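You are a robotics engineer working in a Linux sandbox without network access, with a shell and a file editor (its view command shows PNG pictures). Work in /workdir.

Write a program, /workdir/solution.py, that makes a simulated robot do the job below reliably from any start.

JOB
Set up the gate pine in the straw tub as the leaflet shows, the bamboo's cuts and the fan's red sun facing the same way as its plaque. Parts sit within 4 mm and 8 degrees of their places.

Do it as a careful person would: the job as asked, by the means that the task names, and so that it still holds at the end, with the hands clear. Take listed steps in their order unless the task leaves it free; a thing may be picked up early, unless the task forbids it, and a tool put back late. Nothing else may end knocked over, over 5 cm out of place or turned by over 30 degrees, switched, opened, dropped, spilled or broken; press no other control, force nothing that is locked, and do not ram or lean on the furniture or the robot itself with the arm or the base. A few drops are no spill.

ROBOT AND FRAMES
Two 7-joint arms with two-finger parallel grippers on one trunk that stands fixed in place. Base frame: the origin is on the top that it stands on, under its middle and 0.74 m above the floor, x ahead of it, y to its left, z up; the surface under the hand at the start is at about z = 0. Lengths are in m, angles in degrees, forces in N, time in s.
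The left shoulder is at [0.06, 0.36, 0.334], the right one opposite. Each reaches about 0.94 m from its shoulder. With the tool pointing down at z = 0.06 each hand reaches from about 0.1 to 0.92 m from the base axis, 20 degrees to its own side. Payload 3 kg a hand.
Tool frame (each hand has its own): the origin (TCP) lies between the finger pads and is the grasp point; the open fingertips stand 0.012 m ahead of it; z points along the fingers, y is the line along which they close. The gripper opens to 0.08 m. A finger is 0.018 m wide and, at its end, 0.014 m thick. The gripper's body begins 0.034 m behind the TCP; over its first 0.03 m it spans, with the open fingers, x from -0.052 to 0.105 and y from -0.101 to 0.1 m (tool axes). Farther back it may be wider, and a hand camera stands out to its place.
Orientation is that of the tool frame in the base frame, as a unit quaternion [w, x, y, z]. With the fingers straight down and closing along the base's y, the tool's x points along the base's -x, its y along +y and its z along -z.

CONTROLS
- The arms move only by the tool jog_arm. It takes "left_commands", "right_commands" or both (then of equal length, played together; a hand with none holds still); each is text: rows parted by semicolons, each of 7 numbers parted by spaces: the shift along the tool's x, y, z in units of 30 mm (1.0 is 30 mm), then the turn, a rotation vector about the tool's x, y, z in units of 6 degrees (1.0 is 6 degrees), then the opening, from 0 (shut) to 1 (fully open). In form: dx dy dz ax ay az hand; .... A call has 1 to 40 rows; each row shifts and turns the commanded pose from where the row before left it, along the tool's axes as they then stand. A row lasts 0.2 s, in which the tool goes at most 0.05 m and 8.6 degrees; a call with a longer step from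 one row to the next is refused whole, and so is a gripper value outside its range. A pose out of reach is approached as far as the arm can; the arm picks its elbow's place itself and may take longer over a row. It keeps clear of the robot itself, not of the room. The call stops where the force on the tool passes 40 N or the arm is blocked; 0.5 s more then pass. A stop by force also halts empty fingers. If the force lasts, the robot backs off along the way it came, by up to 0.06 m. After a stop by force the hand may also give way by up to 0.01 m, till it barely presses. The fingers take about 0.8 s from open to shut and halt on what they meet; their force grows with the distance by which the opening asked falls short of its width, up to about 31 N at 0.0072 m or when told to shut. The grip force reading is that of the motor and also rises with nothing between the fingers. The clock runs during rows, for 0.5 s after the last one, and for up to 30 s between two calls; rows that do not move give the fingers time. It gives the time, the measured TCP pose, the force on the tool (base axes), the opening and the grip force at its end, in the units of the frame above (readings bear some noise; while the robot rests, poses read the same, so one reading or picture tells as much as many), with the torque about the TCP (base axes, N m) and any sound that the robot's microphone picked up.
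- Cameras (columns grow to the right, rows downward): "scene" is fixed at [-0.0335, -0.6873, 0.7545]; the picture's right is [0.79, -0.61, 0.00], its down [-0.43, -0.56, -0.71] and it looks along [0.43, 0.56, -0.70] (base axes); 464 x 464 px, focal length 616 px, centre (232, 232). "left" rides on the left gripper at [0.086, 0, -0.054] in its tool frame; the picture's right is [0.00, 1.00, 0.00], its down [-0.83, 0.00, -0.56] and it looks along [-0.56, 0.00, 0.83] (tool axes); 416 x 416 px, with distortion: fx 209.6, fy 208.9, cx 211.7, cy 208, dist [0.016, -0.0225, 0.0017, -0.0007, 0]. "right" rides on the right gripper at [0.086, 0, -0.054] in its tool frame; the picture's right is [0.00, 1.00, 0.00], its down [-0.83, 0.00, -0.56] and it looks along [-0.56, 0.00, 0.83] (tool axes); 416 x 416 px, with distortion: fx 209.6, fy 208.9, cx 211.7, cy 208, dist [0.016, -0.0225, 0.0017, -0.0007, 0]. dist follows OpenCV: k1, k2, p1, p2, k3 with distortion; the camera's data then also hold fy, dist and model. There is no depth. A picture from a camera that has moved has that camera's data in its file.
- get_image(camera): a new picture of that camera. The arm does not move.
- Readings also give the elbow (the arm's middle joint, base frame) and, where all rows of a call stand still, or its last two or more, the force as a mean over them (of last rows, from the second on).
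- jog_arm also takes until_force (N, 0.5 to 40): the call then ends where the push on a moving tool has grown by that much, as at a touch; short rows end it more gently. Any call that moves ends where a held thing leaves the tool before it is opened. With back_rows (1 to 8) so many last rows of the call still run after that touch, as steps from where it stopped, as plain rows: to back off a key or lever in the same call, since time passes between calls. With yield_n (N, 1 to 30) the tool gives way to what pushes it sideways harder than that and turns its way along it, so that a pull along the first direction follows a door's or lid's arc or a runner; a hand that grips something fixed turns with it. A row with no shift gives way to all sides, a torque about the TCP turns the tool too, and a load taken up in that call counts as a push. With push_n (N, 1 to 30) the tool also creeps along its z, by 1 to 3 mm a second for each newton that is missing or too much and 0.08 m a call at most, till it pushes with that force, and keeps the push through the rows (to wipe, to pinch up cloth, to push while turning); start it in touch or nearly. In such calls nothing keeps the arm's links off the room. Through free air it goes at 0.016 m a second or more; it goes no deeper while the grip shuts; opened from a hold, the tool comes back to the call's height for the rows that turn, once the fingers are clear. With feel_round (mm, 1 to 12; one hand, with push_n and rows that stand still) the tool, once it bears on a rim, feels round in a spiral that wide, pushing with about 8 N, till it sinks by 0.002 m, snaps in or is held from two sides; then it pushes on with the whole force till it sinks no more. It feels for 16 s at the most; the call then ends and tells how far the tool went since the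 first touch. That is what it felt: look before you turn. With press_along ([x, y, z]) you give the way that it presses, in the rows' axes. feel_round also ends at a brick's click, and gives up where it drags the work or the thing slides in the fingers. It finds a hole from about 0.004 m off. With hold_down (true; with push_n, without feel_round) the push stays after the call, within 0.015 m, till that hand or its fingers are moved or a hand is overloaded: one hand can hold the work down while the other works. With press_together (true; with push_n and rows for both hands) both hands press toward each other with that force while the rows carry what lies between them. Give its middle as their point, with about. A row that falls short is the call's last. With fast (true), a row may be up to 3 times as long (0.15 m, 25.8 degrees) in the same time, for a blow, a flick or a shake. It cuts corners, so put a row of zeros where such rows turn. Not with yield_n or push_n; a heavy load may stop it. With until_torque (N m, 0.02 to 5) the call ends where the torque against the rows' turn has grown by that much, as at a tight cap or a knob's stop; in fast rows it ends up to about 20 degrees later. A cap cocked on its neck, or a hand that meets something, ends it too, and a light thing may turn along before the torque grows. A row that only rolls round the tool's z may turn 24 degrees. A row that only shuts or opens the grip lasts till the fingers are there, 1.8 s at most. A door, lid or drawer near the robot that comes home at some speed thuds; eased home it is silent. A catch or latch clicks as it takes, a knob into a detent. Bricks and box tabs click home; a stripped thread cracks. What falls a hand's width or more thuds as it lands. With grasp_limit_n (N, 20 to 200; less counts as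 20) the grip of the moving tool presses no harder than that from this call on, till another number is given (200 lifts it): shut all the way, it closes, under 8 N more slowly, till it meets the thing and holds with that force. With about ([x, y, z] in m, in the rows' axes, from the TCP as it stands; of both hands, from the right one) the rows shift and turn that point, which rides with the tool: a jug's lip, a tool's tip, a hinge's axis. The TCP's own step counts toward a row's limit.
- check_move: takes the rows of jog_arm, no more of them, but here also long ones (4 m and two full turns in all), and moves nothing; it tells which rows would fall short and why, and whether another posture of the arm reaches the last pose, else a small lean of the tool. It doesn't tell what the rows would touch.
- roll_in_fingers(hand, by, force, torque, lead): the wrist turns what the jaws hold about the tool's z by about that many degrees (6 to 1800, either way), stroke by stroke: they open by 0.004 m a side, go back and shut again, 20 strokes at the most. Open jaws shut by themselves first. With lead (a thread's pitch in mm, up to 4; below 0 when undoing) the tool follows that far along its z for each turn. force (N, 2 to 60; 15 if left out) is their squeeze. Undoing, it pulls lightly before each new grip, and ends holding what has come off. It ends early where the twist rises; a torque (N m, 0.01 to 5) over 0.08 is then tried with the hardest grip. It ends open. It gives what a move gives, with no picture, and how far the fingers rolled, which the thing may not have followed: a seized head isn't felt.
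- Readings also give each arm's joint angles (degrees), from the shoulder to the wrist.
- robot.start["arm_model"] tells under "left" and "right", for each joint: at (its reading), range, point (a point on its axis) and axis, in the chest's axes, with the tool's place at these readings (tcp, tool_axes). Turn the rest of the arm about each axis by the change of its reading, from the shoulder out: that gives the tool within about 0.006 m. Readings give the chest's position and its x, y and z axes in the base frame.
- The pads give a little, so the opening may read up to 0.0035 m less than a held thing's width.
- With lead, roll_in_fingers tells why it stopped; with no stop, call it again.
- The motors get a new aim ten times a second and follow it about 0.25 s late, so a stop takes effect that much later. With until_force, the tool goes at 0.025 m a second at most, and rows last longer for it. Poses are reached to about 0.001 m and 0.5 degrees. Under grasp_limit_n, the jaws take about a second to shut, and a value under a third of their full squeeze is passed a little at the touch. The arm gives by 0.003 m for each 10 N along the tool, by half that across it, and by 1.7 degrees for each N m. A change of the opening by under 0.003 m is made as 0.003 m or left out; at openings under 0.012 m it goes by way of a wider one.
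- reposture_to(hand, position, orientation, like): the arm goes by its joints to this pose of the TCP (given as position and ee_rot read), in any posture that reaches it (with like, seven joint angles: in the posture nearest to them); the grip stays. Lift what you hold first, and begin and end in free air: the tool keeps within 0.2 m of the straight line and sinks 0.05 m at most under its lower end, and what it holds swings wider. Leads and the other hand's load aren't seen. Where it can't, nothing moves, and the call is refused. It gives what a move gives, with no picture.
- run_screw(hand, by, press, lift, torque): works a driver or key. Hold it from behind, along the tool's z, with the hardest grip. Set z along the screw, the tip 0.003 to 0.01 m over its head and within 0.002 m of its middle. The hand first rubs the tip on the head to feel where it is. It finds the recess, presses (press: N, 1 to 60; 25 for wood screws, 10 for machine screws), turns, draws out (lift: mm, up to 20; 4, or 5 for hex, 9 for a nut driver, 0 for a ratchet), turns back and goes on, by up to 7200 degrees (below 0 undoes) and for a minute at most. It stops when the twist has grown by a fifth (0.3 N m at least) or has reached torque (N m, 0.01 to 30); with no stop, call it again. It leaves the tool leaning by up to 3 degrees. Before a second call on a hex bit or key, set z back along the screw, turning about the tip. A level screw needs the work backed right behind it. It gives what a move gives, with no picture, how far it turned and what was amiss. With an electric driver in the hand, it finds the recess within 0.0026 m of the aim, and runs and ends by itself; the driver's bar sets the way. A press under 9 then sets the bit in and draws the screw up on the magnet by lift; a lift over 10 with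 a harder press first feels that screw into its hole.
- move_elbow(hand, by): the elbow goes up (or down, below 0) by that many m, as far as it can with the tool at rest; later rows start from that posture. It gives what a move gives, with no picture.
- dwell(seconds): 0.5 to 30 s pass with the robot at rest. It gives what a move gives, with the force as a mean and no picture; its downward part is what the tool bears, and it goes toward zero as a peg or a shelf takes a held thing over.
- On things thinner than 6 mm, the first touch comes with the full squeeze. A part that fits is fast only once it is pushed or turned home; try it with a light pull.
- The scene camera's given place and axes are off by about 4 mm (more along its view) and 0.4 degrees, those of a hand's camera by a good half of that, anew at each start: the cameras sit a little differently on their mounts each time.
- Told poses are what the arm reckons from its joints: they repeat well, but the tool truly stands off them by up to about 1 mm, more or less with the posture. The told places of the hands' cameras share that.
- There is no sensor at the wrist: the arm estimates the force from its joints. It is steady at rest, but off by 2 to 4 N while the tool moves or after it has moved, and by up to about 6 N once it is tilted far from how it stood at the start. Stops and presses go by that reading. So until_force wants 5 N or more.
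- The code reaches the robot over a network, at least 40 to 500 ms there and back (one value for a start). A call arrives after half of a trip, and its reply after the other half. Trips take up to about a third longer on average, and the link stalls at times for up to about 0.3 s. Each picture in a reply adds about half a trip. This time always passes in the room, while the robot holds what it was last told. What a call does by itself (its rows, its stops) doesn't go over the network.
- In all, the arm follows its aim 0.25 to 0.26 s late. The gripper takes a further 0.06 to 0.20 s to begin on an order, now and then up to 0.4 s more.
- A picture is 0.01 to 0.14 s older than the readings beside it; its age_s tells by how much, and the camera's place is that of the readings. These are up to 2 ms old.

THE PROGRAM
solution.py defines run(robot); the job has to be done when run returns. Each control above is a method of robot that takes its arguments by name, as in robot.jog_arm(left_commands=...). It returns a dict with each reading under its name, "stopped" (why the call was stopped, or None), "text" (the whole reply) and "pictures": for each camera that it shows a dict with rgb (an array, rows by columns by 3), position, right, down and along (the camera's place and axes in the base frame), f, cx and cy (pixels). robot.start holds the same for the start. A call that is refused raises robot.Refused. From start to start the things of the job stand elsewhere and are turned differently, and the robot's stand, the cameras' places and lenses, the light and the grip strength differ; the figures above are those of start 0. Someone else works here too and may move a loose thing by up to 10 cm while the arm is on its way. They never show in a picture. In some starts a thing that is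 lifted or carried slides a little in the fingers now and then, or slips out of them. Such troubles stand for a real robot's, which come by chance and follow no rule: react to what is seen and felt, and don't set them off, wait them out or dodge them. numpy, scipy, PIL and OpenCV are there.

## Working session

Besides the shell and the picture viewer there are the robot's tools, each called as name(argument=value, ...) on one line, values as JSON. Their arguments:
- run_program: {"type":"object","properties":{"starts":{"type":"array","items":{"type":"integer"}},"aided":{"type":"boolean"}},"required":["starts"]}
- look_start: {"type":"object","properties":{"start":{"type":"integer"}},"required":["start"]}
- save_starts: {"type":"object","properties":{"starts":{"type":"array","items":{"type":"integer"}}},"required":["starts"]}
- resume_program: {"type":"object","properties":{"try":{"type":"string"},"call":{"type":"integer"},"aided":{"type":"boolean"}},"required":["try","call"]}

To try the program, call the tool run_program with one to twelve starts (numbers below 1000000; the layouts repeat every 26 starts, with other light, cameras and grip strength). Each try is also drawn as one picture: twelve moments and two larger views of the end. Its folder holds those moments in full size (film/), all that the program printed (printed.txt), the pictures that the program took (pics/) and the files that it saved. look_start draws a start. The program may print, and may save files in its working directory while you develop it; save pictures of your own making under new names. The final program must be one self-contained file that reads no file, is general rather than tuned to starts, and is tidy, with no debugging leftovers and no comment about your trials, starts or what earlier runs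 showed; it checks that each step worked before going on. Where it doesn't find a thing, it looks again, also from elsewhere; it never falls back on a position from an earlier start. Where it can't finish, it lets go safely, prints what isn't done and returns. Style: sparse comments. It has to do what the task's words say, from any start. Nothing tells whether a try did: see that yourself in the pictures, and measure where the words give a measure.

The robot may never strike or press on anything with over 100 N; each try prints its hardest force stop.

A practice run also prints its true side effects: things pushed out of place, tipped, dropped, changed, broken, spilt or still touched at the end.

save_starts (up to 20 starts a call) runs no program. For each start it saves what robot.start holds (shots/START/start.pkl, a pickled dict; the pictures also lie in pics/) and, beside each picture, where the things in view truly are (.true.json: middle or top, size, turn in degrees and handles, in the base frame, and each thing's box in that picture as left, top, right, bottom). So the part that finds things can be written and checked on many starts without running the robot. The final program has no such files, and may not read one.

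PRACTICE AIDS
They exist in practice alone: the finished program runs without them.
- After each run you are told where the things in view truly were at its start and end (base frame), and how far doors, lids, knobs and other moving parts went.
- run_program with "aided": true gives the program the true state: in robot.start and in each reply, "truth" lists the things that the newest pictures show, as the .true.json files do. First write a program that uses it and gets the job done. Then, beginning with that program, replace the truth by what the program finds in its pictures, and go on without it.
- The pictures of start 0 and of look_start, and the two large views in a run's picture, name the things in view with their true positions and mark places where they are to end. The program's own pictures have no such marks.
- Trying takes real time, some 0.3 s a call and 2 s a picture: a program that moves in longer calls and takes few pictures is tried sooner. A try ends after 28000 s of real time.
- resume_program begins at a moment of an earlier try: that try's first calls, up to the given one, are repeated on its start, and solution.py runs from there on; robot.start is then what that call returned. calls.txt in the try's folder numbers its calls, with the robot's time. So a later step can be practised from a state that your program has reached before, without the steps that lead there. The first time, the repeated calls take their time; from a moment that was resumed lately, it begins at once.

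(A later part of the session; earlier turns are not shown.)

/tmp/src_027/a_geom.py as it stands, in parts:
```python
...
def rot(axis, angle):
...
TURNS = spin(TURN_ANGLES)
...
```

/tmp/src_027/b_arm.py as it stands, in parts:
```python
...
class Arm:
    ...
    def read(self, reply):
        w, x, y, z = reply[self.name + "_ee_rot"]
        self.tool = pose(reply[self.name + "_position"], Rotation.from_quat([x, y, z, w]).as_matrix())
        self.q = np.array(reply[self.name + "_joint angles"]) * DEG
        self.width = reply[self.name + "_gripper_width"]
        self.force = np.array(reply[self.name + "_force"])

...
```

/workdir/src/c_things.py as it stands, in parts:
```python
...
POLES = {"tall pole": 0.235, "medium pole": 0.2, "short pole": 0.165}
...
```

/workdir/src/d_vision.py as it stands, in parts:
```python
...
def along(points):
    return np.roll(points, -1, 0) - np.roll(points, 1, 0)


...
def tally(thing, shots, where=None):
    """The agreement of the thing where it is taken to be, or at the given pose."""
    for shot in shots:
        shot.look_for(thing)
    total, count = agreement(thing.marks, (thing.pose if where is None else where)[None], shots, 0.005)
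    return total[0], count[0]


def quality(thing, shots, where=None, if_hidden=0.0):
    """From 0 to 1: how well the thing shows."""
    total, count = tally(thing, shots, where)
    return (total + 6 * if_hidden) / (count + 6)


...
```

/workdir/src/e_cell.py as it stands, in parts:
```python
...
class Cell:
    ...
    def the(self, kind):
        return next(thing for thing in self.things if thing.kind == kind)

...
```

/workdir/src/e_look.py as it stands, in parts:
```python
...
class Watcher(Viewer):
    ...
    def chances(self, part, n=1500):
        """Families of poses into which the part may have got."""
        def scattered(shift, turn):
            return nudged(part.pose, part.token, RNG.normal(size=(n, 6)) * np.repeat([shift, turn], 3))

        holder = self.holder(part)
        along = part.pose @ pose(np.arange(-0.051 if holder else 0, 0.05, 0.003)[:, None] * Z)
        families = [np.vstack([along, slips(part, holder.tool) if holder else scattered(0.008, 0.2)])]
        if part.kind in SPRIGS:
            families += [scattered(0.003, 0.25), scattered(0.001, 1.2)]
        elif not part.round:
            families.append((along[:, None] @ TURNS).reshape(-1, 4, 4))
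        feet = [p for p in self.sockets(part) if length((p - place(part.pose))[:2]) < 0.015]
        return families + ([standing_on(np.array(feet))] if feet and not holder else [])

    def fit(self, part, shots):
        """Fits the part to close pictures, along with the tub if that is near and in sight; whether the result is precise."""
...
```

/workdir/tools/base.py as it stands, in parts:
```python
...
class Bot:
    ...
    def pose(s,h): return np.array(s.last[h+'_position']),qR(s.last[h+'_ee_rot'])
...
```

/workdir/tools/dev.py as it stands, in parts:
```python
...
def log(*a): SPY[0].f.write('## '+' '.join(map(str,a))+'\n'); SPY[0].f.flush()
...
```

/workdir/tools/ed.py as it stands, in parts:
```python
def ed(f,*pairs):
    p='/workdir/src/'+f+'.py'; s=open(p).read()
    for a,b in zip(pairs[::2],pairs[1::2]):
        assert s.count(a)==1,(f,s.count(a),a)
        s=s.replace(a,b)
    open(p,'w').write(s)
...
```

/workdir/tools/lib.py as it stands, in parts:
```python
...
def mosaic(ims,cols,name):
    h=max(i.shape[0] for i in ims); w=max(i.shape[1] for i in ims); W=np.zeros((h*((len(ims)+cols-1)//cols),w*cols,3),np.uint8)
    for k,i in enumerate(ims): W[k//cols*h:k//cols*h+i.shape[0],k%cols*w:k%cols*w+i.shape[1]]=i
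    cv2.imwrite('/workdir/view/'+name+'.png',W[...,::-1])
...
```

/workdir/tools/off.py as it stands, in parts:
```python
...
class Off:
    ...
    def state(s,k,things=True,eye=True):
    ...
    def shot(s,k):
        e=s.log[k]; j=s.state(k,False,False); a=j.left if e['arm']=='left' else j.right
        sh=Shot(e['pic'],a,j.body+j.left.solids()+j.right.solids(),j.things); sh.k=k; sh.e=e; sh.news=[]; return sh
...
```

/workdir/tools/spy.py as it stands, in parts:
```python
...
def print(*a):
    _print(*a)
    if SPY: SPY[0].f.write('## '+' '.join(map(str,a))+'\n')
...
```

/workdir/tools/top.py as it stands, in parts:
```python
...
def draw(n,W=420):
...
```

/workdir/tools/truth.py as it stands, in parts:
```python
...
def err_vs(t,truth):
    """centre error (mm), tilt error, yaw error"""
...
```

```bash
cd /workdir; cat src/e_cell*; cat tools/off.py tools/dev.py tools/g.sh tools/lib.py
```

```text
# ---------------------------------------------------------------- moving

class Cell:
    """The robot, what it knows of the table, and safe moves among those things."""

    def __init__(self, robot):
        self.robot = robot
        self.left, self.right = self.arms = [Arm(name, robot.start) for name in ("left", "right")]
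        self.things = [Thing(kind) for kind in KINDS]
        self.tub = self.the("tub")
        scene = robot.start["pictures"]["scene"]["position"]
        self.fixed = [TABLE, rod(scene - 0.03 * Z, scene + 0.08 * Z, 0.05)] + POST
        self.body = POST + self.left.base + self.right.base
        self.unseen = UNSEEN

    def the(self, kind):
        return next(thing for thing in self.things if thing.kind == kind)

    def other(self, arm):
        return self.right if arm is self.left else self.left

    def holder(self, part):
        return next((arm for arm in self.arms if arm.held is part), None)

    def surroundings(self, skip=()):
        return self.fixed + self.unseen + [s for thing in self.things if thing not in skip for s in thing.solids()]

    def obstacles(self, arm, skip=(), partner=None):
        """All that the arm must keep clear of, the table first, with the other arm as it stands or in a given posture."""
        other = self.other(arm)
        body = other.solids() + other.reserved if partner is None else other.solids(partner, OPEN)
        return self.surroundings([*skip, arm.held]) + other.guard + body

    def carried(self, arm):
        """The balls of the hand and of what it holds."""
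        held = moved(inverse(arm.grip), arm.held.shape) if arm.held else []
        return balls_of(hand_solids(arm.width) + held)

    def note(self, reply):
        for arm in self.arms:
            arm.read(reply)
            if arm.held:
                arm.held.pose = arm.tool @ inverse(arm.grip)
        for arm in self.arms:
            if arm.held and arm.width < EMPTY:
                part, arm.held = arm.held, None
                part.lost = True
                part.settle(np.inf)
                raise Trouble(f"the {part.kind} slipped out of the {arm.name} hand")
        return reply["stopped"]

    def play(self, arm, rows, **options):
        text = ";".join(" ".join(f"{v:.4f}" for v in [*row, arm.opening]) for row in rows)
        try:
            return self.note(self.robot.jog_arm(**{arm.name + "_commands": text}, **options))
        except self.robot.Refused as refusal:
            raise Trouble(f"the {arm.name} arm refused a move: {refusal}")

    def jog(self, arm, tools, step=0.015, turn=4 * DEG, **options):
        """Straight moves through the tool poses; gives the reason if the arm was stopped."""
        rows, last = [], arm.tool
        for goal in tools:
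            for T in between(last, goal, step, turn):
                D = inverse(last) @ T
                rows.append([*place(D) / 0.03, *to_vector(axes(D)) / (6 * DEG)])
                last = T
        for k in range(0, len(rows), 40):
            stopped = self.play(arm, rows[k:k + 40], **options)
            if stopped:
                return stopped
        return None

    def glide(self, arm, tools, **options):
        """A jog that has to get there."""
        stopped = self.jog(arm, tools, **options)
        if length(place(arm.tool) - place(tools[-1])) > 0.004:
            arm.failed.append(arm.q)
            raise Trouble(f"the {arm.name} arm did not get through: {stopped or 'out of reach'}")

    def set_fingers(self, arm, width):
        arm.opening = float(np.clip(width / OPEN, 0, 1))
        self.play(arm, np.zeros((2, 6)))

    def hop(self, arm, q, splits=3):
        T = arm.frames(q)[7]
        x, y, z, w = Rotation.from_matrix(axes(T)).as_quat().tolist()
        try:
            reply = self.robot.reposture_to(hand=arm.name, position=place(T).tolist(),
                                            orientation=[w, x, y, z], like=(q / DEG).tolist())
        except self.robot.Refused as refusal:
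            if not splits:
                raise Blocked(f"the {arm.name} arm refused a move: {refusal}")
            self.hop(arm, (arm.q + q) / 2, splits - 1)
            return self.hop(arm, q, splits - 1)
        stopped = self.note(reply)
        if stopped or length(place(arm.tool) - place(T)) > 0.01:
            raise Trouble(f"the {arm.name} arm was stopped on its way: {stopped}")

    def hops(self, arm, start, goal):
        """Splits a joint move until the tool stays near the straight line in each piece."""
        t = np.linspace(0, 1, 15)[:, None]
        p = place(arm.frames(start + t * (goal - start))[7])
        stray, sink = length(p - (p[0] + t * (p[-1] - p[0]))).max(), min(p[0, 2], p[-1, 2]) - p[:, 2].min()
        if stray < 0.12 and sink < 0.025 and abs(goal - start).max() < 170 * DEG:
            return [goal]
        middle = (start + goal) / 2
        return self.hops(arm, start, middle) + self.hops(arm, middle, goal)

    def straight_out(self, arm, q, balls, solids):
        """A short straight move from the posture to where there is more room: its tool pose and posture."""
        T, room = arm.frames(q)[7], arm.room(q[None], balls, solids)[0]
        if room > 0.04:
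            return None, q
        ways = unit(np.array([Z, -T[:3, 2], Z - T[:3, 2], 0.5 * Z + X, 0.5 * Z - X, 0.5 * Z + Y, 0.5 * Z - Y]))
        tools = shifted(T, np.arange(0.01, 0.101, 0.01)[:, None, None] * ways)
        path, good = arm.follow(np.tile(q, (len(ways), 1)), tools, each=True)
        rooms = np.where(good, arm.room(path, balls, solids), -1)
        clear = np.minimum.accumulate(rooms) > room - 0.002
        gain = np.where(clear, np.minimum(rooms, 0.042) - 0.05 * length(place(tools) - place(T)), -1)
        best = np.unravel_index(gain.argmax(), gain.shape)
        return (tools[best], path[best]) if gain[best] > room + 0.004 else (None, q)

    def follow_path(self, arm, goal, balls, solids):
        """Whether the arm got to the posture by a clear path; it halts if it takes another posture than planned."""
        path = joint_path(arm, arm.q, goal, balls, solids, 0.03) or joint_path(arm, arm.q, goal, balls, solids, 0.014)
        if path is None:
            raise Blocked(f"no clear way for the {arm.name} arm")
        corners = [q for a, b in zip([arm.q] + path, path) for q in self.hops(arm, a, b)]
        for q in corners:
            arm.trail.append(arm.q)
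            self.hop(arm, q)
            if q is not corners[-1] and joint_distance(arm.q, q) > 0.2:
                return False
        return True

    def travel(self, arm, goal):
        """To a posture: straight out of any narrow place, by the joints through free air, and straight in."""
        if joint_distance(arm.q, goal) < 0.01:
            return
        balls, solids = self.carried(arm), self.obstacles(arm)
        out = self.straight_out(arm, arm.q, balls, solids)[0]
        into, end = self.straight_out(arm, goal, balls, solids)
        if out is not None:
            self.jog(arm, [out])
        with arm.trying(goal):
            if not any(self.follow_path(arm, end, balls, solids) for _ in range(4)):
                raise Blocked(f"the {arm.name} arm keeps leaving its path")
        if into is not None:
            self.glide(arm, [arm.frames(goal)[7]])

    def rest(self, *arms):
        for arm in arms:
            if joint_distance(arm.q, REST) > 0.15:
                try:
                    self.travel(arm, REST)
                except Blocked:
                    self.travel(self.other(arm), REST)
                    self.travel(arm, REST)
            if not arm.held and arm.opening < 1:
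                self.set_fingers(arm, OPEN)

    def nearest_posture(self, arm, tools, cost=0.0, margin=0.03, like=None):
        """Of the postures with room to spare at these tool poses, the one that is cheapest to go to, and its price."""
        solids, balls = self.obstacles(arm), self.carried(arm)
        keep = np.flatnonzero(gap(tools, balls, solids) > margin)
        q, index = arm.postures(tools[keep], (14 if len(keep) > 20 else 5) * DEG)
        price = np.broadcast_to(cost, len(tools))[keep[index]] + arm.price(q)
        price += 0.7 * joint_distance(q, arm.q if like is None else like)
        order = np.argsort(price)
        for k in range(0, min(len(order), 3000), 150):
            some = order[k:k + 150]
            good = np.flatnonzero(arm.room(q[some], balls, solids) > margin * 0.8)
            if len(good):
                return q[some[good[0]]], price[some[good[0]]]
        return None, np.inf


# exec it: offline replay helpers for runs logged by dev.py
exec(open('/workdir/tools/lib.py').read())
for _f in('e_cell','e_look','f_grasp','g_job'): exec(compile(open(f'/workdir/src/{_f}.py').read(),_f,'exec'))
class Off:
    def __init__(s,run):
        s.dir=glob.glob(f'/workdir/runs/*{run}')[-1]; s.d=load(s.dir+'/data.pkl'); s.start=s.d['start']; s.log=s.d['log']; s.job=Job(s)
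        for a in s.job.arms: a.gain=grey_gain(next(e for e in s.log if e['arm']==a.name)['pic']['rgb'])
    def state(s,k,things=True,eye=True):
        e=s.log[k]; j=s.job
        for a in j.arms:
            a.q,a.tool,a.width=e['q'][a.name],e['tool'][a.name],e['width'][a.name]
            if eye: a.eye=e['eye'][a.name]
            if things: a.held=None
        if things:
            for t,x in zip(j.things,e['things']):
                t.pose,t.lost=x[1],x[2]; t.hole=x[4] if len(x)>4 else None
                for a in j.arms:
                    if a.name in x[3]: a.held,a.grip,a.span=t,inverse(t.pose)@a.tool,a.width+PADS
            if not j.tub.lost: j.unseen=[]
        return j
    def shot(s,k):
        e=s.log[k]; j=s.state(k,False,False); a=j.left if e['arm']=='left' else j.right
        sh=Shot(e['pic'],a,j.body+j.left.solids()+j.right.solids(),j.things); sh.k=k; sh.e=e; sh.news=[]; return sh
def true_of(kind,truth): return [true_pose(x)[1] for x in truth if NAMES.get(x['name'])==kind]


# ================================================================ dev only
import pickle, time
LOG=[]; _print=print
class Spy:
    def __init__(s,r): s.r=r; s.start=r.start; s.Refused=r.Refused; s.f=open('spy.txt','w'); s.n=0; s.now=None; s.truth=merge_truth([],r.start.get('truth')); s.t=0
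    def __getattr__(s,name):
        def call(**k):
            short={a:(v if not isinstance(v,str) or len(v)<60 else '%d rows'%(v.count(';')+1)) for a,v in k.items() if a not in('position','orientation')}
            if 'like' in short: short['like']=np.round(short['like']).astype(int).tolist()
            try: r=getattr(s.r,name)(**k)
            except s.Refused as e: s.f.write(f'- {name} {short} REFUSED {e}\n'); raise
            s.n+=1; h=k.get('hand') or ('left' if 'left_commands' in k else 'right')
            if name=='get_image':
                s.pic=r['pictures'][k['camera']]; s.now=r.get('truth'); more='shot %d'%len(LOG)
                for t in s.now or []:
                    o=[x for x in s.truth if x['name']==t['name']]
                    if o and t['name'] in NAMES and NAMES[t['name']]!=STATE['part'] and min(length(np.array(x['centre'])-t['centre']) for x in o)>.004 and (t['name']!='pine sprig' or len(o)>1):
                        s.f.write(f"## MOVED {t['name']} {o[0]['centre']} {o[0]['yaw']} -> {t['centre']} {t['yaw']} {t['tilt']}\n")
                s.truth=merge_truth(s.truth,s.now)
            else:
                s.t=r['time_s']; more=f"t={r['time_s']} p={r[h+'_position']} q={np.round(r[h+'_joint angles']).astype(int).tolist()} w={r[h+'_gripper_width']} F={r[h+'_force']} {r.get('sound') or ''} {(r['stopped'] or '')[:110]}"
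                more+=' '.join(str(v)[:120] for a,v in r.items() if 'out of reach' in a or 'sound' in a or 'heard' in a)
            s.f.write(f'{s.n} {name} {short} {more}\n'+('## FEEL '+str(r['stopped'])[28:90]+'\n' if 'feel_round' in k else '')); s.f.flush(); return r
        return call
SPY=[]; STATE={'part':None,'tag':[]}
def log(*a): SPY[0].f.write('## '+' '.join(map(str,a))+'\n'); SPY[0].f.flush()
def print(*a): _print(*[str(x)[:100] for x in a]); log('PRINT',*a)
def err(t,truth=None):
    e=err_vs(t,truth or SPY[0].now or []) if t.pose is not None else None
    return '?' if e is None else f"e{e[0].round(1).tolist()} t{e[1]:.1f} y{e[2]:.1f}"+(' !!!' if length(e[0])>5 or abs(e[1])>4 or abs(e[2])>4 and t.pose[2,2]>.9 else '')
def wrap_method(name,after=None,before=None):
    f=getattr(Job,name)
    def g(self,*a,**k):
        if before: before(self,*a,**k)
        STATE['tag'].append(name); t=time.process_time()
        try: r=f(self,*a,**k)
        finally: STATE['tag'].pop()
        STATE['cpu']=time.process_time()-t
        if after: after(self,r,*a,**k)
        return r
    setattr(Job,name,g)
def _pre_snap(c,arm): STATE['things']=[(t.kind,t.pose,t.lost,[a.name for a in c.arms if a.held is t],t.hole) for t in c.things]
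def _snap(c,shot,arm):
    shot.k=len(LOG); pic=dict(SPY[0].pic); pic['rgb']=cv2.imencode('.png',pic['rgb'])[1]
    LOG.append(dict(tag='/'.join(STATE['tag']),part=STATE['part'],arm=arm.name,pic=pic,truth=list(SPY[0].truth),now=SPY[0].now,tool={a.name:a.tool for a in c.arms},q={a.name:a.q for a in c.arms},width={a.name:a.width for a in c.arms},eye={a.name:a.eye for a in c.arms},things=STATE['things']))
    for t in shot.news: log('NEWS',t.kind,err(t))
wrap_method('snap',_snap,_pre_snap)
_adjust=adjust
def adjust(*a,**k):
    STATE['doubt']=r=_adjust(*a,**k); return r
def _fit(c,r,part,shots):
    d=np.sqrt(np.diag(STATE['doubt'][0]))
    log('fit',part.kind,[s.k for s in shots],'ok' if r else 'NO','q',[round(float(quality(part,[s])),2) for s in shots],'sd',(d[:3]*1000).round(2).tolist(),round(d[5]/DEG,1),err(part),'tub',err(c.tub) if len(STATE['doubt'])>1 else '')
wrap_method('fit',_fit)
wrap_method('find',lambda c,r,t,shots: log('find',t.kind,'LOST' if t.lost else 'q%.2f'%quality(t,shots),place(t.pose).round(3) if t.kind=='corner' and not t.lost else err(t,SPY[0].truth)))
wrap_method('sort_poles',lambda c,r,shots: log('poles',[err(c.the(k),SPY[0].truth) for k in POLES]))
wrap_method('calibrate',lambda c,r: log('calibrated',err(c.tub),[(place(a.eye)*1000).round(1).tolist() for a in c.arms]))
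def _way(w): return w and f"{w.arm.name} price {w.price:.1f} at {np.round(place(w.grip)*1000).tolist()} lean {np.arccos(np.clip(-w.grip[2,2],-1,1))/DEG:.0f} w{w.width*1000:.0f}"
wrap_method('plan_pick',lambda c,r,p: log('plan_pick',p.kind,p.hole,_way(r),'cpu %.0f'%STATE['cpu']))
wrap_method('plan_place',lambda c,r,a,*t: log('plan_place',_way(r),'again' if t else ''))
wrap_method('plan_handover',lambda c,r,a: log('plan_handover',r and (_way(r.way),round(r.price,1)),'cpu %.0f'%STATE['cpu']))
wrap_method('plan_nudge',lambda c,r,p,sh: log('plan_nudge','short %.1f'%(sh*1000),r and (r.arm.name,round(r.price,1)),((place(p.pose)-place(c.seat(p)))*1000).round(1)))
wrap_method('plan_room',lambda c,r,p,t: log('SHOVE',r[0] and (r[0].kind,r[1].arm.name,round(r[1].price,1),place(r[1].track[1]).round(3),(place(r[1].track[3])-place(r[1].track[1])).round(3))))
wrap_method('snugly',lambda c,r,f,p,d: c.leeway<1 and log('SNUG',getattr(p,'kind',None) or p.name,round(r.price,1)))
wrap_method('gauge',lambda c,r,a: log('gauge %.1f'%(r*1000)))
wrap_method('slippage',lambda c,r,a: log('slippage %.1f'%(r*1000),err(a.held)))
wrap_method('misfit',lambda c,r,p: r<5 and log('misfit',p.kind,'%.2f'%r,(place(inverse(c.seat(p))@p.pose)*1000).round(1),round(heading(inverse(c.seat(p))@p.pose)/DEG,1)))
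def _install(c,p,*a): STATE['part']=p.kind; log('=====',p.kind,p.hole,'t=%.0f'%SPY[0].t)
wrap_method('install',None,_install)
wrap_method('within_a_jog',lambda c,r,a,t: r or log('NOJOG'))
for _n in('locate','confirm','insert','hand_over','nudge','put_down','fetch','overview','survey','carry_on'): wrap_method(_n,None,(lambda n:lambda c,*a:n in('insert','hand_over','nudge','put_down','overview') and log(n))(_n))
_run=run
def run(robot):
    SPY[:]=[Spy(robot)]; t=time.time()
    try: _run(SPY[0])
    finally:
        log('END real %.0f cpu %.0f pics %d'%(time.time()-t,time.process_time(),len(LOG))); pickle.dump(dict(log=LOG,start=robot.start),open('data.pkl','wb'))
#!/bin/bash
# g.sh RUNPREFIX: the notable lines of each try
for d in /workdir/runs/$1*; do echo "--- $(basename $d) $(grep '^## END' $d/spy.txt | cut -c8-)"; grep "^##" $d/spy.txt | cut -c4- | uniq -c | sed 's/^ *1 //' | awk '/^=====/{h=$0;next} /!!!/&&!/^poles|^find (pot|twine|ring|.* pole)/||/PRINT|LOST|MOVED|put_down|FEEL|NOJOG|SHOVE|SNUG/||/^gauge/&&$2>8||/^misfit/&&$(NF-4)>0.55&&0{if(h){print h;h=""};print}' | cut -c1-${2:-150}; done
import pickle,glob,sys,time,os
for _f in ['src/a_geom.py','src/b_arm.py','src/c_things.py','tools/truth.py']+(['src/d_vision.py'] if os.path.exists('/workdir/src/d_vision.py') else []): exec(compile(open('/workdir/'+_f).read(),_f,'exec'))
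class Any:
    def __init__(s,*a): pass
class U(pickle.Unpickler):
    def find_class(s,m,n):
        try: return super().find_class(m,n)
        except Exception: return Any
def load(f):
    d=U(open(f,'rb')).load()
    for e in d.get('log',[]):
        if e['pic']['rgb'].ndim<3: e['pic']['rgb']=cv2.imdecode(e['pic']['rgb'],1)
    return d
def mosaic(ims,cols,name):
    h=max(i.shape[0] for i in ims); w=max(i.shape[1] for i in ims); W=np.zeros((h*((len(ims)+cols-1)//cols),w*cols,3),np.uint8)
    for k,i in enumerate(ims): W[k//cols*h:k//cols*h+i.shape[0],k%cols*w:k%cols*w+i.shape[1]]=i
    cv2.imwrite('/workdir/view/'+name+'.png',W[...,::-1])
def shots_of(d,pick=lambda e:True,arms=None,things=()):
    arms=arms or {n:Arm(n,d['start']) for n in('left','right')}
    for n,a in arms.items(): a.gain=grey_gain(next(e for e in d['log'] if e['arm']==n)['pic']['rgb'])
    out=[]
    for k,e in enumerate(d['log']):
        if not pick(e): continue
        for n,a in arms.items():
            if isinstance(e['q'],dict): a.q,a.tool,a.width=e['q'][n],e['tool'][n] if isinstance(e['tool'],dict) else a.frames(e['q'][n])[7],e['width'][n] if isinstance(e['width'],dict) else .08
            elif n==e['arm']: a.q,a.tool,a.width=e['q'],e['tool'],e['width']
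            else: a.q=REST
        a=arms[e['arm']]; o=arms['left' if a.name=='right' else 'right']
        s=Shot(e['pic'],a,a.solids()+a.base+o.base+o.solids()+POST,things); s.e=e; s.k=k; out.append(s)
    return out,arms
def draw(shot,items,scale=2,crop=None,edges=False):
    im=cv2.resize(np.clip(255*(shot.rgb/255)**.7,0,255).astype(np.uint8),None,fx=scale,fy=scale,interpolation=cv2.INTER_CUBIC); c=[]
    for t,T,col in items:
        shot.look_for(t); p,o,v=shot.outline(t.marks,T); u,w=shot.pixels(p); c.append(np.c_[u,w])
        for a,b in zip(u[v],w[v]): cv2.circle(im,(int((a+.5)*scale*16-8),int((b+.5)*scale*16-8)),16,col,-1,cv2.LINE_AA,4)
    if crop:
        c=np.clip(c[0],0,416); m=(c.min(0)+c.max(0))/2*scale; h=max(np.ptp(c,axis=0).max()*scale*1.25,60); M=np.array([[crop/h,0,crop/2-m[0]*crop/h],[0,crop/h,crop/2-m[1]*crop/h]]); im=cv2.warpAffine(im,M,(crop,crop),flags=cv2.INTER_AREA)
    return im
def resid(t,s,reach=2):
    c,r,pl,w=find_edges(t,s,reach); seen=apply(inverse(s.camera)@t.pose,c); return c,((seen*pl).sum(-1)+r)*1000,w
DATA=[f for f in sorted(glob.glob('/workdir/runs/01[24]*/data.pkl'))+sorted(glob.glob('/workdir/runs/009*/data.pkl')) if f.split('/')[-2] not in('009_start50','009_start51')]
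def tip(t): return apply(t.pose,np.array([0*Z,t.token]))
def setup(d):
    things=[]; S,arms=shots_of(d,things=things); C=[s for s in S if s.e['tag'] in('cal','tub')]
    tub=Thing('tub',[true_pose(x)[1] for x in C[-1].e['truth'] if x['name']=='straw tub'][0]); adjust([tub],C,(8,4,2,2),list(arms.values())); return S,things,tub
```

```bash
cd /workdir; cat > /tmp/e1.py <<'EOF'
exec(open('/workdir/tools/ed.py').read())
ed('e_look','''            families.append((along[:, None] @ TURNS).reshape(-1, 4, 4))
''','''            families.append((along[:, None] @ TURNS).reshape(-1, 4, 4))
        if part.kind in POLES:
            end_for_end = part.pose @ pose((POLES[part.kind] + np.arange(-0.051, 0.052, 0.006))[:, None] * Z, rot(0, np.pi))
            families.append((end_for_end[:, None] @ TURNS).reshape(-1, 4, 4))
''')
EOF
python3 /tmp/e1.py; cat tools/ed.py; cat tools/truth.py; grep "^##" runs/028_start177/spy.txt | cut -c1-170 | sed -n 20,75p
```

```text
def ed(f,*pairs):
    p='/workdir/src/'+f+'.py'; s=open(p).read()
    for a,b in zip(pairs[::2],pairs[1::2]):
        assert s.count(a)==1,(f,s.count(a),a)
        s=s.replace(a,b)
    open(p,'w').write(s)
def between_ed(f,a,b,new):
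    p='/workdir/src/'+f+'.py'; s=open(p).read(); i=s.index(a); k=s.index(b,i+1)
    open(p,'w').write(s[:i]+new+s[k:])
NAMES={'straw tub':'tub','tall bamboo pole':'tall pole','medium bamboo pole':'medium pole','short bamboo pole':'short pole','straw rope ring':'ring','pine sprig':'pine','berry sprig':'berry','ornamental cabbage':'cabbage','gold fan':'fan','leaflet':'leaflet','sprig stand':'sprig stand','pole stand':'pole stand','clay flower pot':'pot','twine ball':'twine'}
def true_pose(t):
    k=NAMES[t['name']]; R=rot(2,t['yaw']*DEG)@rot(0,t['tilt']*DEG); c=np.array(t['centre'],float)
    off={'tub':[0,.003,-.0375],'ring':[0,0,0]}.get(k,[0,0,-t['size'][2]/2])
    return k,pose(c+R@off,R)
def merge_truth(old,new):
    out=list(old)
    for t in new or []:
        if t['name'] not in NAMES: continue
        same=[o for o in out if o['name']==t['name']]
        if t['name']=='pine sprig':
            same=[o for o in same if np.linalg.norm(np.array(o['centre'])-t['centre'])<.03]
        out=[o for o in out if not any(o is s for s in same)]+[t]
    return out
def err_vs(t,truth):
    """centre error (mm), tilt error, yaw error"""
    best=None
    for x in truth:
        if NAMES.get(x['name'])!=t.kind: continue
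        k,T=true_pose(x)
        if t.loose:
            half=0 if k=='ring' else x['size'][2]/2; e=apply(t.pose,half*Z[None])[0]-x['centre']; tl=np.arccos(np.clip(t.pose[2,2],-1,1))/DEG-x['tilt']
            if k=='ring': tl=np.arccos(min(abs(t.pose[2,2]),1))/DEG-min(x['tilt'],180-x['tilt'])
        else: e=place(t.pose)-place(T); tl=0
        yw=0 if t.round or k in('pot','twine') else wrap(heading(t.pose)-x['yaw']*DEG)/DEG
        if 'stand' in k: yw=(yw+90)%180-90
        if best is None or length(e)<length(best[0])/1000: best=(e*1000,tl,yw)
    return best
## ===== tall pole tall pole t=129
## fit tall pole [16, 17] ok q [0.73, 0.69] sd [0.69, 0.75, 0.42] 0.7 e[-1.4, 2.0, 1.7] t0.5 y0.2 tub 
## plan_pick tall pole tall pole left price 0.8 at [-1.0, 4.0, 186.0] lean 64 w28 cpu 1
## PRINT the tall pole slipped out of the left hand
## overview
## find tall pole q0.38 e[0.8, 5.8, 26.6] t164.0 y-145.9 !!!
## fit tall pole [27, 28] NO q [0.65, 0.62] sd [0.61, 0.63, 0.64] 4.1 e[-0.2, 0.5, -8.4] t161.9 y148.5 !!! tub 
## fit tall pole [27, 28, 29] NO q [0.64, 0.62, 0.38] sd [0.51, 0.45, 0.46] 4.3 e[-0.5, 0.1, -8.8] t161.8 y149.5 !!! tub 
## fit tall pole [27, 28, 29, 30] NO q [0.63, 0.63, 0.37, 0.65] sd [0.43, 0.38, 0.39] 4.2 e[-0.9, -0.4, -8.7] t161.8 y150.8 !!! tub 
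## fit tall pole [27, 28, 29, 30, 31] NO q [0.63, 0.66, 0.37, 0.66, 0.61] sd [0.35, 0.37, 0.45] 4.2 e[-0.8, -0.5, -9.8] t161.8 y146.9 !!! tub 
## plan_pick tall pole tall pole left price 3.8 at [4.0, 1.0, 29.0] lean 110 w28 cpu 3
## NEWS tall pole e[-11.5, -6.3, -10.0] t153.1 y172.8 !!!
## PRINT the tall pole has moved
## fit tall pole [33, 34] NO q [0.49, 0.59] sd [0.64, 0.49, 0.6] 4.6 e[0.2, -3.7, -9.9] t161.6 y-102.5 !!! tub 
## fit tall pole [33, 34, 35] NO q [0.58, 0.64, 0.62] sd [0.43, 0.47, 0.51] 4.3 e[-0.2, -2.7, -10.0] t161.3 y-109.9 !!! tub 
## fit tall pole [33, 34, 35, 36] NO q [0.63, 0.64, 0.61, 0.71] sd [0.4, 0.35, 0.51] 3.9 e[-0.6, -2.0, -9.9] t161.5 y-97.0 !!! tub 
## fit tall pole [33, 34, 35, 36, 37] NO q [0.6, 0.62, 0.6, 0.68, 0.62] sd [0.33, 0.34, 0.37] 3.3 e[-1.1, -2.5, -9.9] t161.5 y-97.0 !!! tub 
## plan_pick tall pole tall pole left price 3.9 at [-3.0, 2.0, 29.0] lean 110 w28 cpu 3
## plan_place None 
## plan_handover ('right price 0.0 at [0.0, 0.0, 184.0] lean 38 w28', np.float64(3.4)) cpu 2
## hand_over
## fit tall pole [41, 42, 40] NO q [0.62, 0.76, 0.82] sd [0.57, 0.41, 0.64] 2.3 e[-3.8, -5.1, 5.3] t-74.2 y36.6 !!! tub 
## fit tall pole [41, 42, 43, 40] NO q [0.64, 0.66, 0.7, 0.82] sd [0.45, 0.45, 0.4] 1.6 e[-0.0, -0.1, 0.3] t-74.2 y22.4 !!! tub 
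## fit tall pole [41, 42, 43, 44, 40] NO q [0.65, 0.69, 0.69, 0.68, 0.82] sd [0.38, 0.39, 0.36] 1.6 e[0.2, -0.1, -0.1] t-74.2 y23.6 !!! tub 
## fit tall pole [41, 42, 43, 44, 45, 40] NO q [0.65, 0.64, 0.69, 0.68, 0.6, 0.82] sd [0.33, 0.39, 0.33] 1.5 e[0.1, 0.2, -0.2] t-74.2 y21.7 !!! tub 
## gauge 22.1
## plan_place None 
## plan_handover ('right price 0.0 at [2.0, 3.0, 186.0] lean 64 w28', np.float64(3.4)) cpu 2
## hand_over
## fit tall pole [48, 49, 47] NO q [0.74, 0.58, 0.75] sd [0.6, 0.42, 0.53] 2.1 e[0.0, -0.1, -0.3] t36.6 y-23.7 !!! tub 
## fit tall pole [48, 49, 50, 47] NO q [0.76, 0.58, 0.74, 0.75] sd [0.45, 0.39, 0.46] 2.0 e[0.2, -0.2, -0.4] t36.6 y-27.6 !!! tub 
## fit tall pole [48, 49, 50, 51, 47] NO q [0.76, 0.58, 0.73, 0.49, 0.76] sd [0.42, 0.34, 0.42] 1.9 e[0.3, -0.0, -0.2] t36.5 y-27.2 !!! tub e[0.8, -0.6, -0.5] t0.0 y-0.2
## fit tall pole [48, 49, 50, 51, 52, 47] NO q [0.74, 0.59, 0.73, 0.48, 0.65, 0.76] sd [0.37, 0.36, 0.39] 1.7 e[0.1, 0.2, -0.3] t36.6 y-23.1 !!! tub 
## gauge 7.3
## plan_place None 
## plan_handover ('right price 0.0 at [2.0, 3.0, 186.0] lean 64 w28', np.float64(3.4)) cpu 2
## hand_over
## fit tall pole [55, 56, 54] NO q [0.77, 0.57, 0.78] sd [0.53, 0.43, 0.5] 2.0 e[1.1, 0.4, -0.1] t36.3 y-35.9 !!! tub 
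## fit tall pole [55, 56, 57, 54] NO q [0.82, 0.56, 0.73, 0.78] sd [0.41, 0.41, 0.41] 1.9 e[1.2, 0.3, -0.3] t36.4 y-40.1 !!! tub 
## fit tall pole [55, 56, 57, 58, 54] NO q [0.83, 0.56, 0.73, 0.44, 0.78] sd [0.39, 0.37, 0.38] 1.8 e[1.0, 0.3, -0.3] t36.4 y-39.5 !!! tub 
## fit tall pole [55, 56, 57, 58, 59, 54] NO q [0.77, 0.58, 0.71, 0.46, 0.52, 0.78] sd [0.36, 0.36, 0.38] 1.8 e[1.0, 0.6, -0.3] t36.3 y-35.6 !!! tub 
## gauge 1.8
## slippage 0.0 e[0.0, 0.6, -0.3] t36.3 y-36.6 !!!
## plan_place right price 0.4 at [2.0, 3.0, 186.0] lean 64 w28 
## insert
## NEWS cabbage e[-2.0, 7.9, 1.5] t-2.1 y0.0 !!!
## fit tall pole [64, 65, 63] NO q [0.76, 0.87, 0.32] sd [0.46, 0.52, 0.37] 2.0 e[0.9, -0.4, 0.1] t-179.3 y-175.0 !!! tub e[0.6, 0.5, -0.5] t0.0 y-0.2
## fit tall pole [64, 65, 66, 63] NO q [0.75, 0.87, 0.68, 0.32] sd [0.41, 0.4, 0.32] 1.7 e[0.2, -0.4, -0.2] t-179.4 y-176.4 !!! tub e[-0.0, 0.1, -0.5] t0.0 y-0.1
## fit tall pole [64, 65, 66, 67, 63] NO q [0.76, 0.86, 0.68, 0.7, 0.32] sd [0.37, 0.34, 0.32] 1.7 e[0.3, -0.1, -0.2] t-179.5 y-171.7 !!! tub e[0.2, 0.3, -0.5] t0.0 y-0.1
## fit tall pole [64, 65, 66, 67, 68, 63] NO q [0.76, 0.86, 0.67, 0.69, 0.77, 0.31] sd [0.32, 0.32, 0.27] 1.5 e[0.4, 0.0, 0.2] t-179.5 y-173.2 !!! tub e[0.3, 0.4, -0.5] t
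## gauge 26.9
## plan_place right price 2.6 at [0.0, -3.0, 185.0] lean 63 w28 again
## NOJOG
## plan_place right price 2.6 at [0.0, -3.0, 185.0] lean 63 w28 
## insert
## fit tall pole [71, 72, 70] NO q [0.69, 0.81, 0.25] sd [0.43, 0.49, 0.31] 1.8 e[-1.2, -0.3, 0.8] t-179.2 y-128.7 !!! tub e[-0.8, 0.1, -0.5] t0.0 y-0.1
```

```bash
cd /workdir; cat > /tmp/t1.py <<'EOF'
exec(open('/workdir/tools/off.py').read())
o=Off('028_start177')
for ks in ([27,28],[27,28,29],[33,34],[41,42,40],[48,49,47],[55,56,54],[64,65,63],[71,72,70]):
    shots=[o.shot(k) for k in ks]; j=o.state(max(ks)); p=j.the('tall pole')
    t=time.time(); r=j.fit(p,shots); e=err_vs(p,o.log[max(ks)]['truth'])
    print(ks,r,[round(float(quality(p,[s])),2) for s in shots],e[0].round(1),round(e[1],1),round(e[2],1),'%.1fs'%(time.time()-t))
EOF
python3 /tmp/t1.py
```

```text
[27, 28] True [0.76, 0.69] [0.6 2.  0.4] 0.1 -0.4 1.7s
[27, 28, 29] True [0.76, 0.7, 0.49] [0.  1.6 0.2] 0.1 -0.6 2.6s
[33, 34] True [0.61, 0.76] [1.3 0.6 0.4] 0.3 -0.2 1.7s
[41, 42, 40] False [0.71, 0.87, 0.8] [ 0.7  0.4 -0. ] 0.2 2.2 2.5s
[48, 49, 47] False [0.87, 0.68, 0.74] [0.5 0.4 0.1] -0.5 -0.6 2.5s
[55, 56, 54] False [0.86, 0.69, 0.81] [1.4 0.6 0.1] -0.3 -0.8 2.4s
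[64, 65, 63] False [0.74, 0.86, 0.33] [ 1.2 -0.1  0.4] -179.2 172.9 2.4s
[71, 72, 70] False [0.85, 0.91, 0.15] [-1.5 -0.1  0.2] -0.4 -1.1 2.5s
```

```bash
cd /workdir; cat > /tmp/t1.py <<'EOF'
exec(open('/workdir/tools/off.py').read())
o=Off('028_start177')
ims=[]
for ks in ([64,65,63],[64,65,66,63],[64,65,63],[64,65,63]):
    shots=[o.shot(k) for k in ks]; j=o.state(max(ks)); p=j.the('tall pole')
    t=time.time(); r=j.fit(p,shots); e=err_vs(p,o.log[max(ks)]['truth'])
    print(ks,r,[round(float(quality(p,[s])),2) for s in shots],e[0].round(1),round(e[1],1),round(e[2],1),'%.1fs'%(time.time()-t), tally(p,shots))
    if not ims: ims=[draw(s,[(p,p.pose,(255,0,0))],scale=1) for s in shots]
mosaic(ims,3,'a177')
EOF
python3 /tmp/t1.py
```

```text
[64, 65, 63] False [0.75, 0.84, 0.3] [1.  0.1 0.3] -179.4 -165.3 2.5s (np.float32(138.24512), np.float64(220.0))
[64, 65, 66, 63] False [0.81, 0.84, 0.89, 0.11] [-0.   0.2 -0.4] -0.4 0.8 3.4s (np.float32(180.26796), np.float64(241.0))
[64, 65, 63] False [0.75, 0.87, 0.33] [ 1.1 -0.1  0.3] -179.3 -175.9 2.5s (np.float32(142.2316), np.float64(217.0))
[64, 65, 63] False [0.75, 0.87, 0.32] [ 1.3 -0.1  0.2] -179.4 -175.7 2.6s (np.float32(142.32219), np.float64(219.0))
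```

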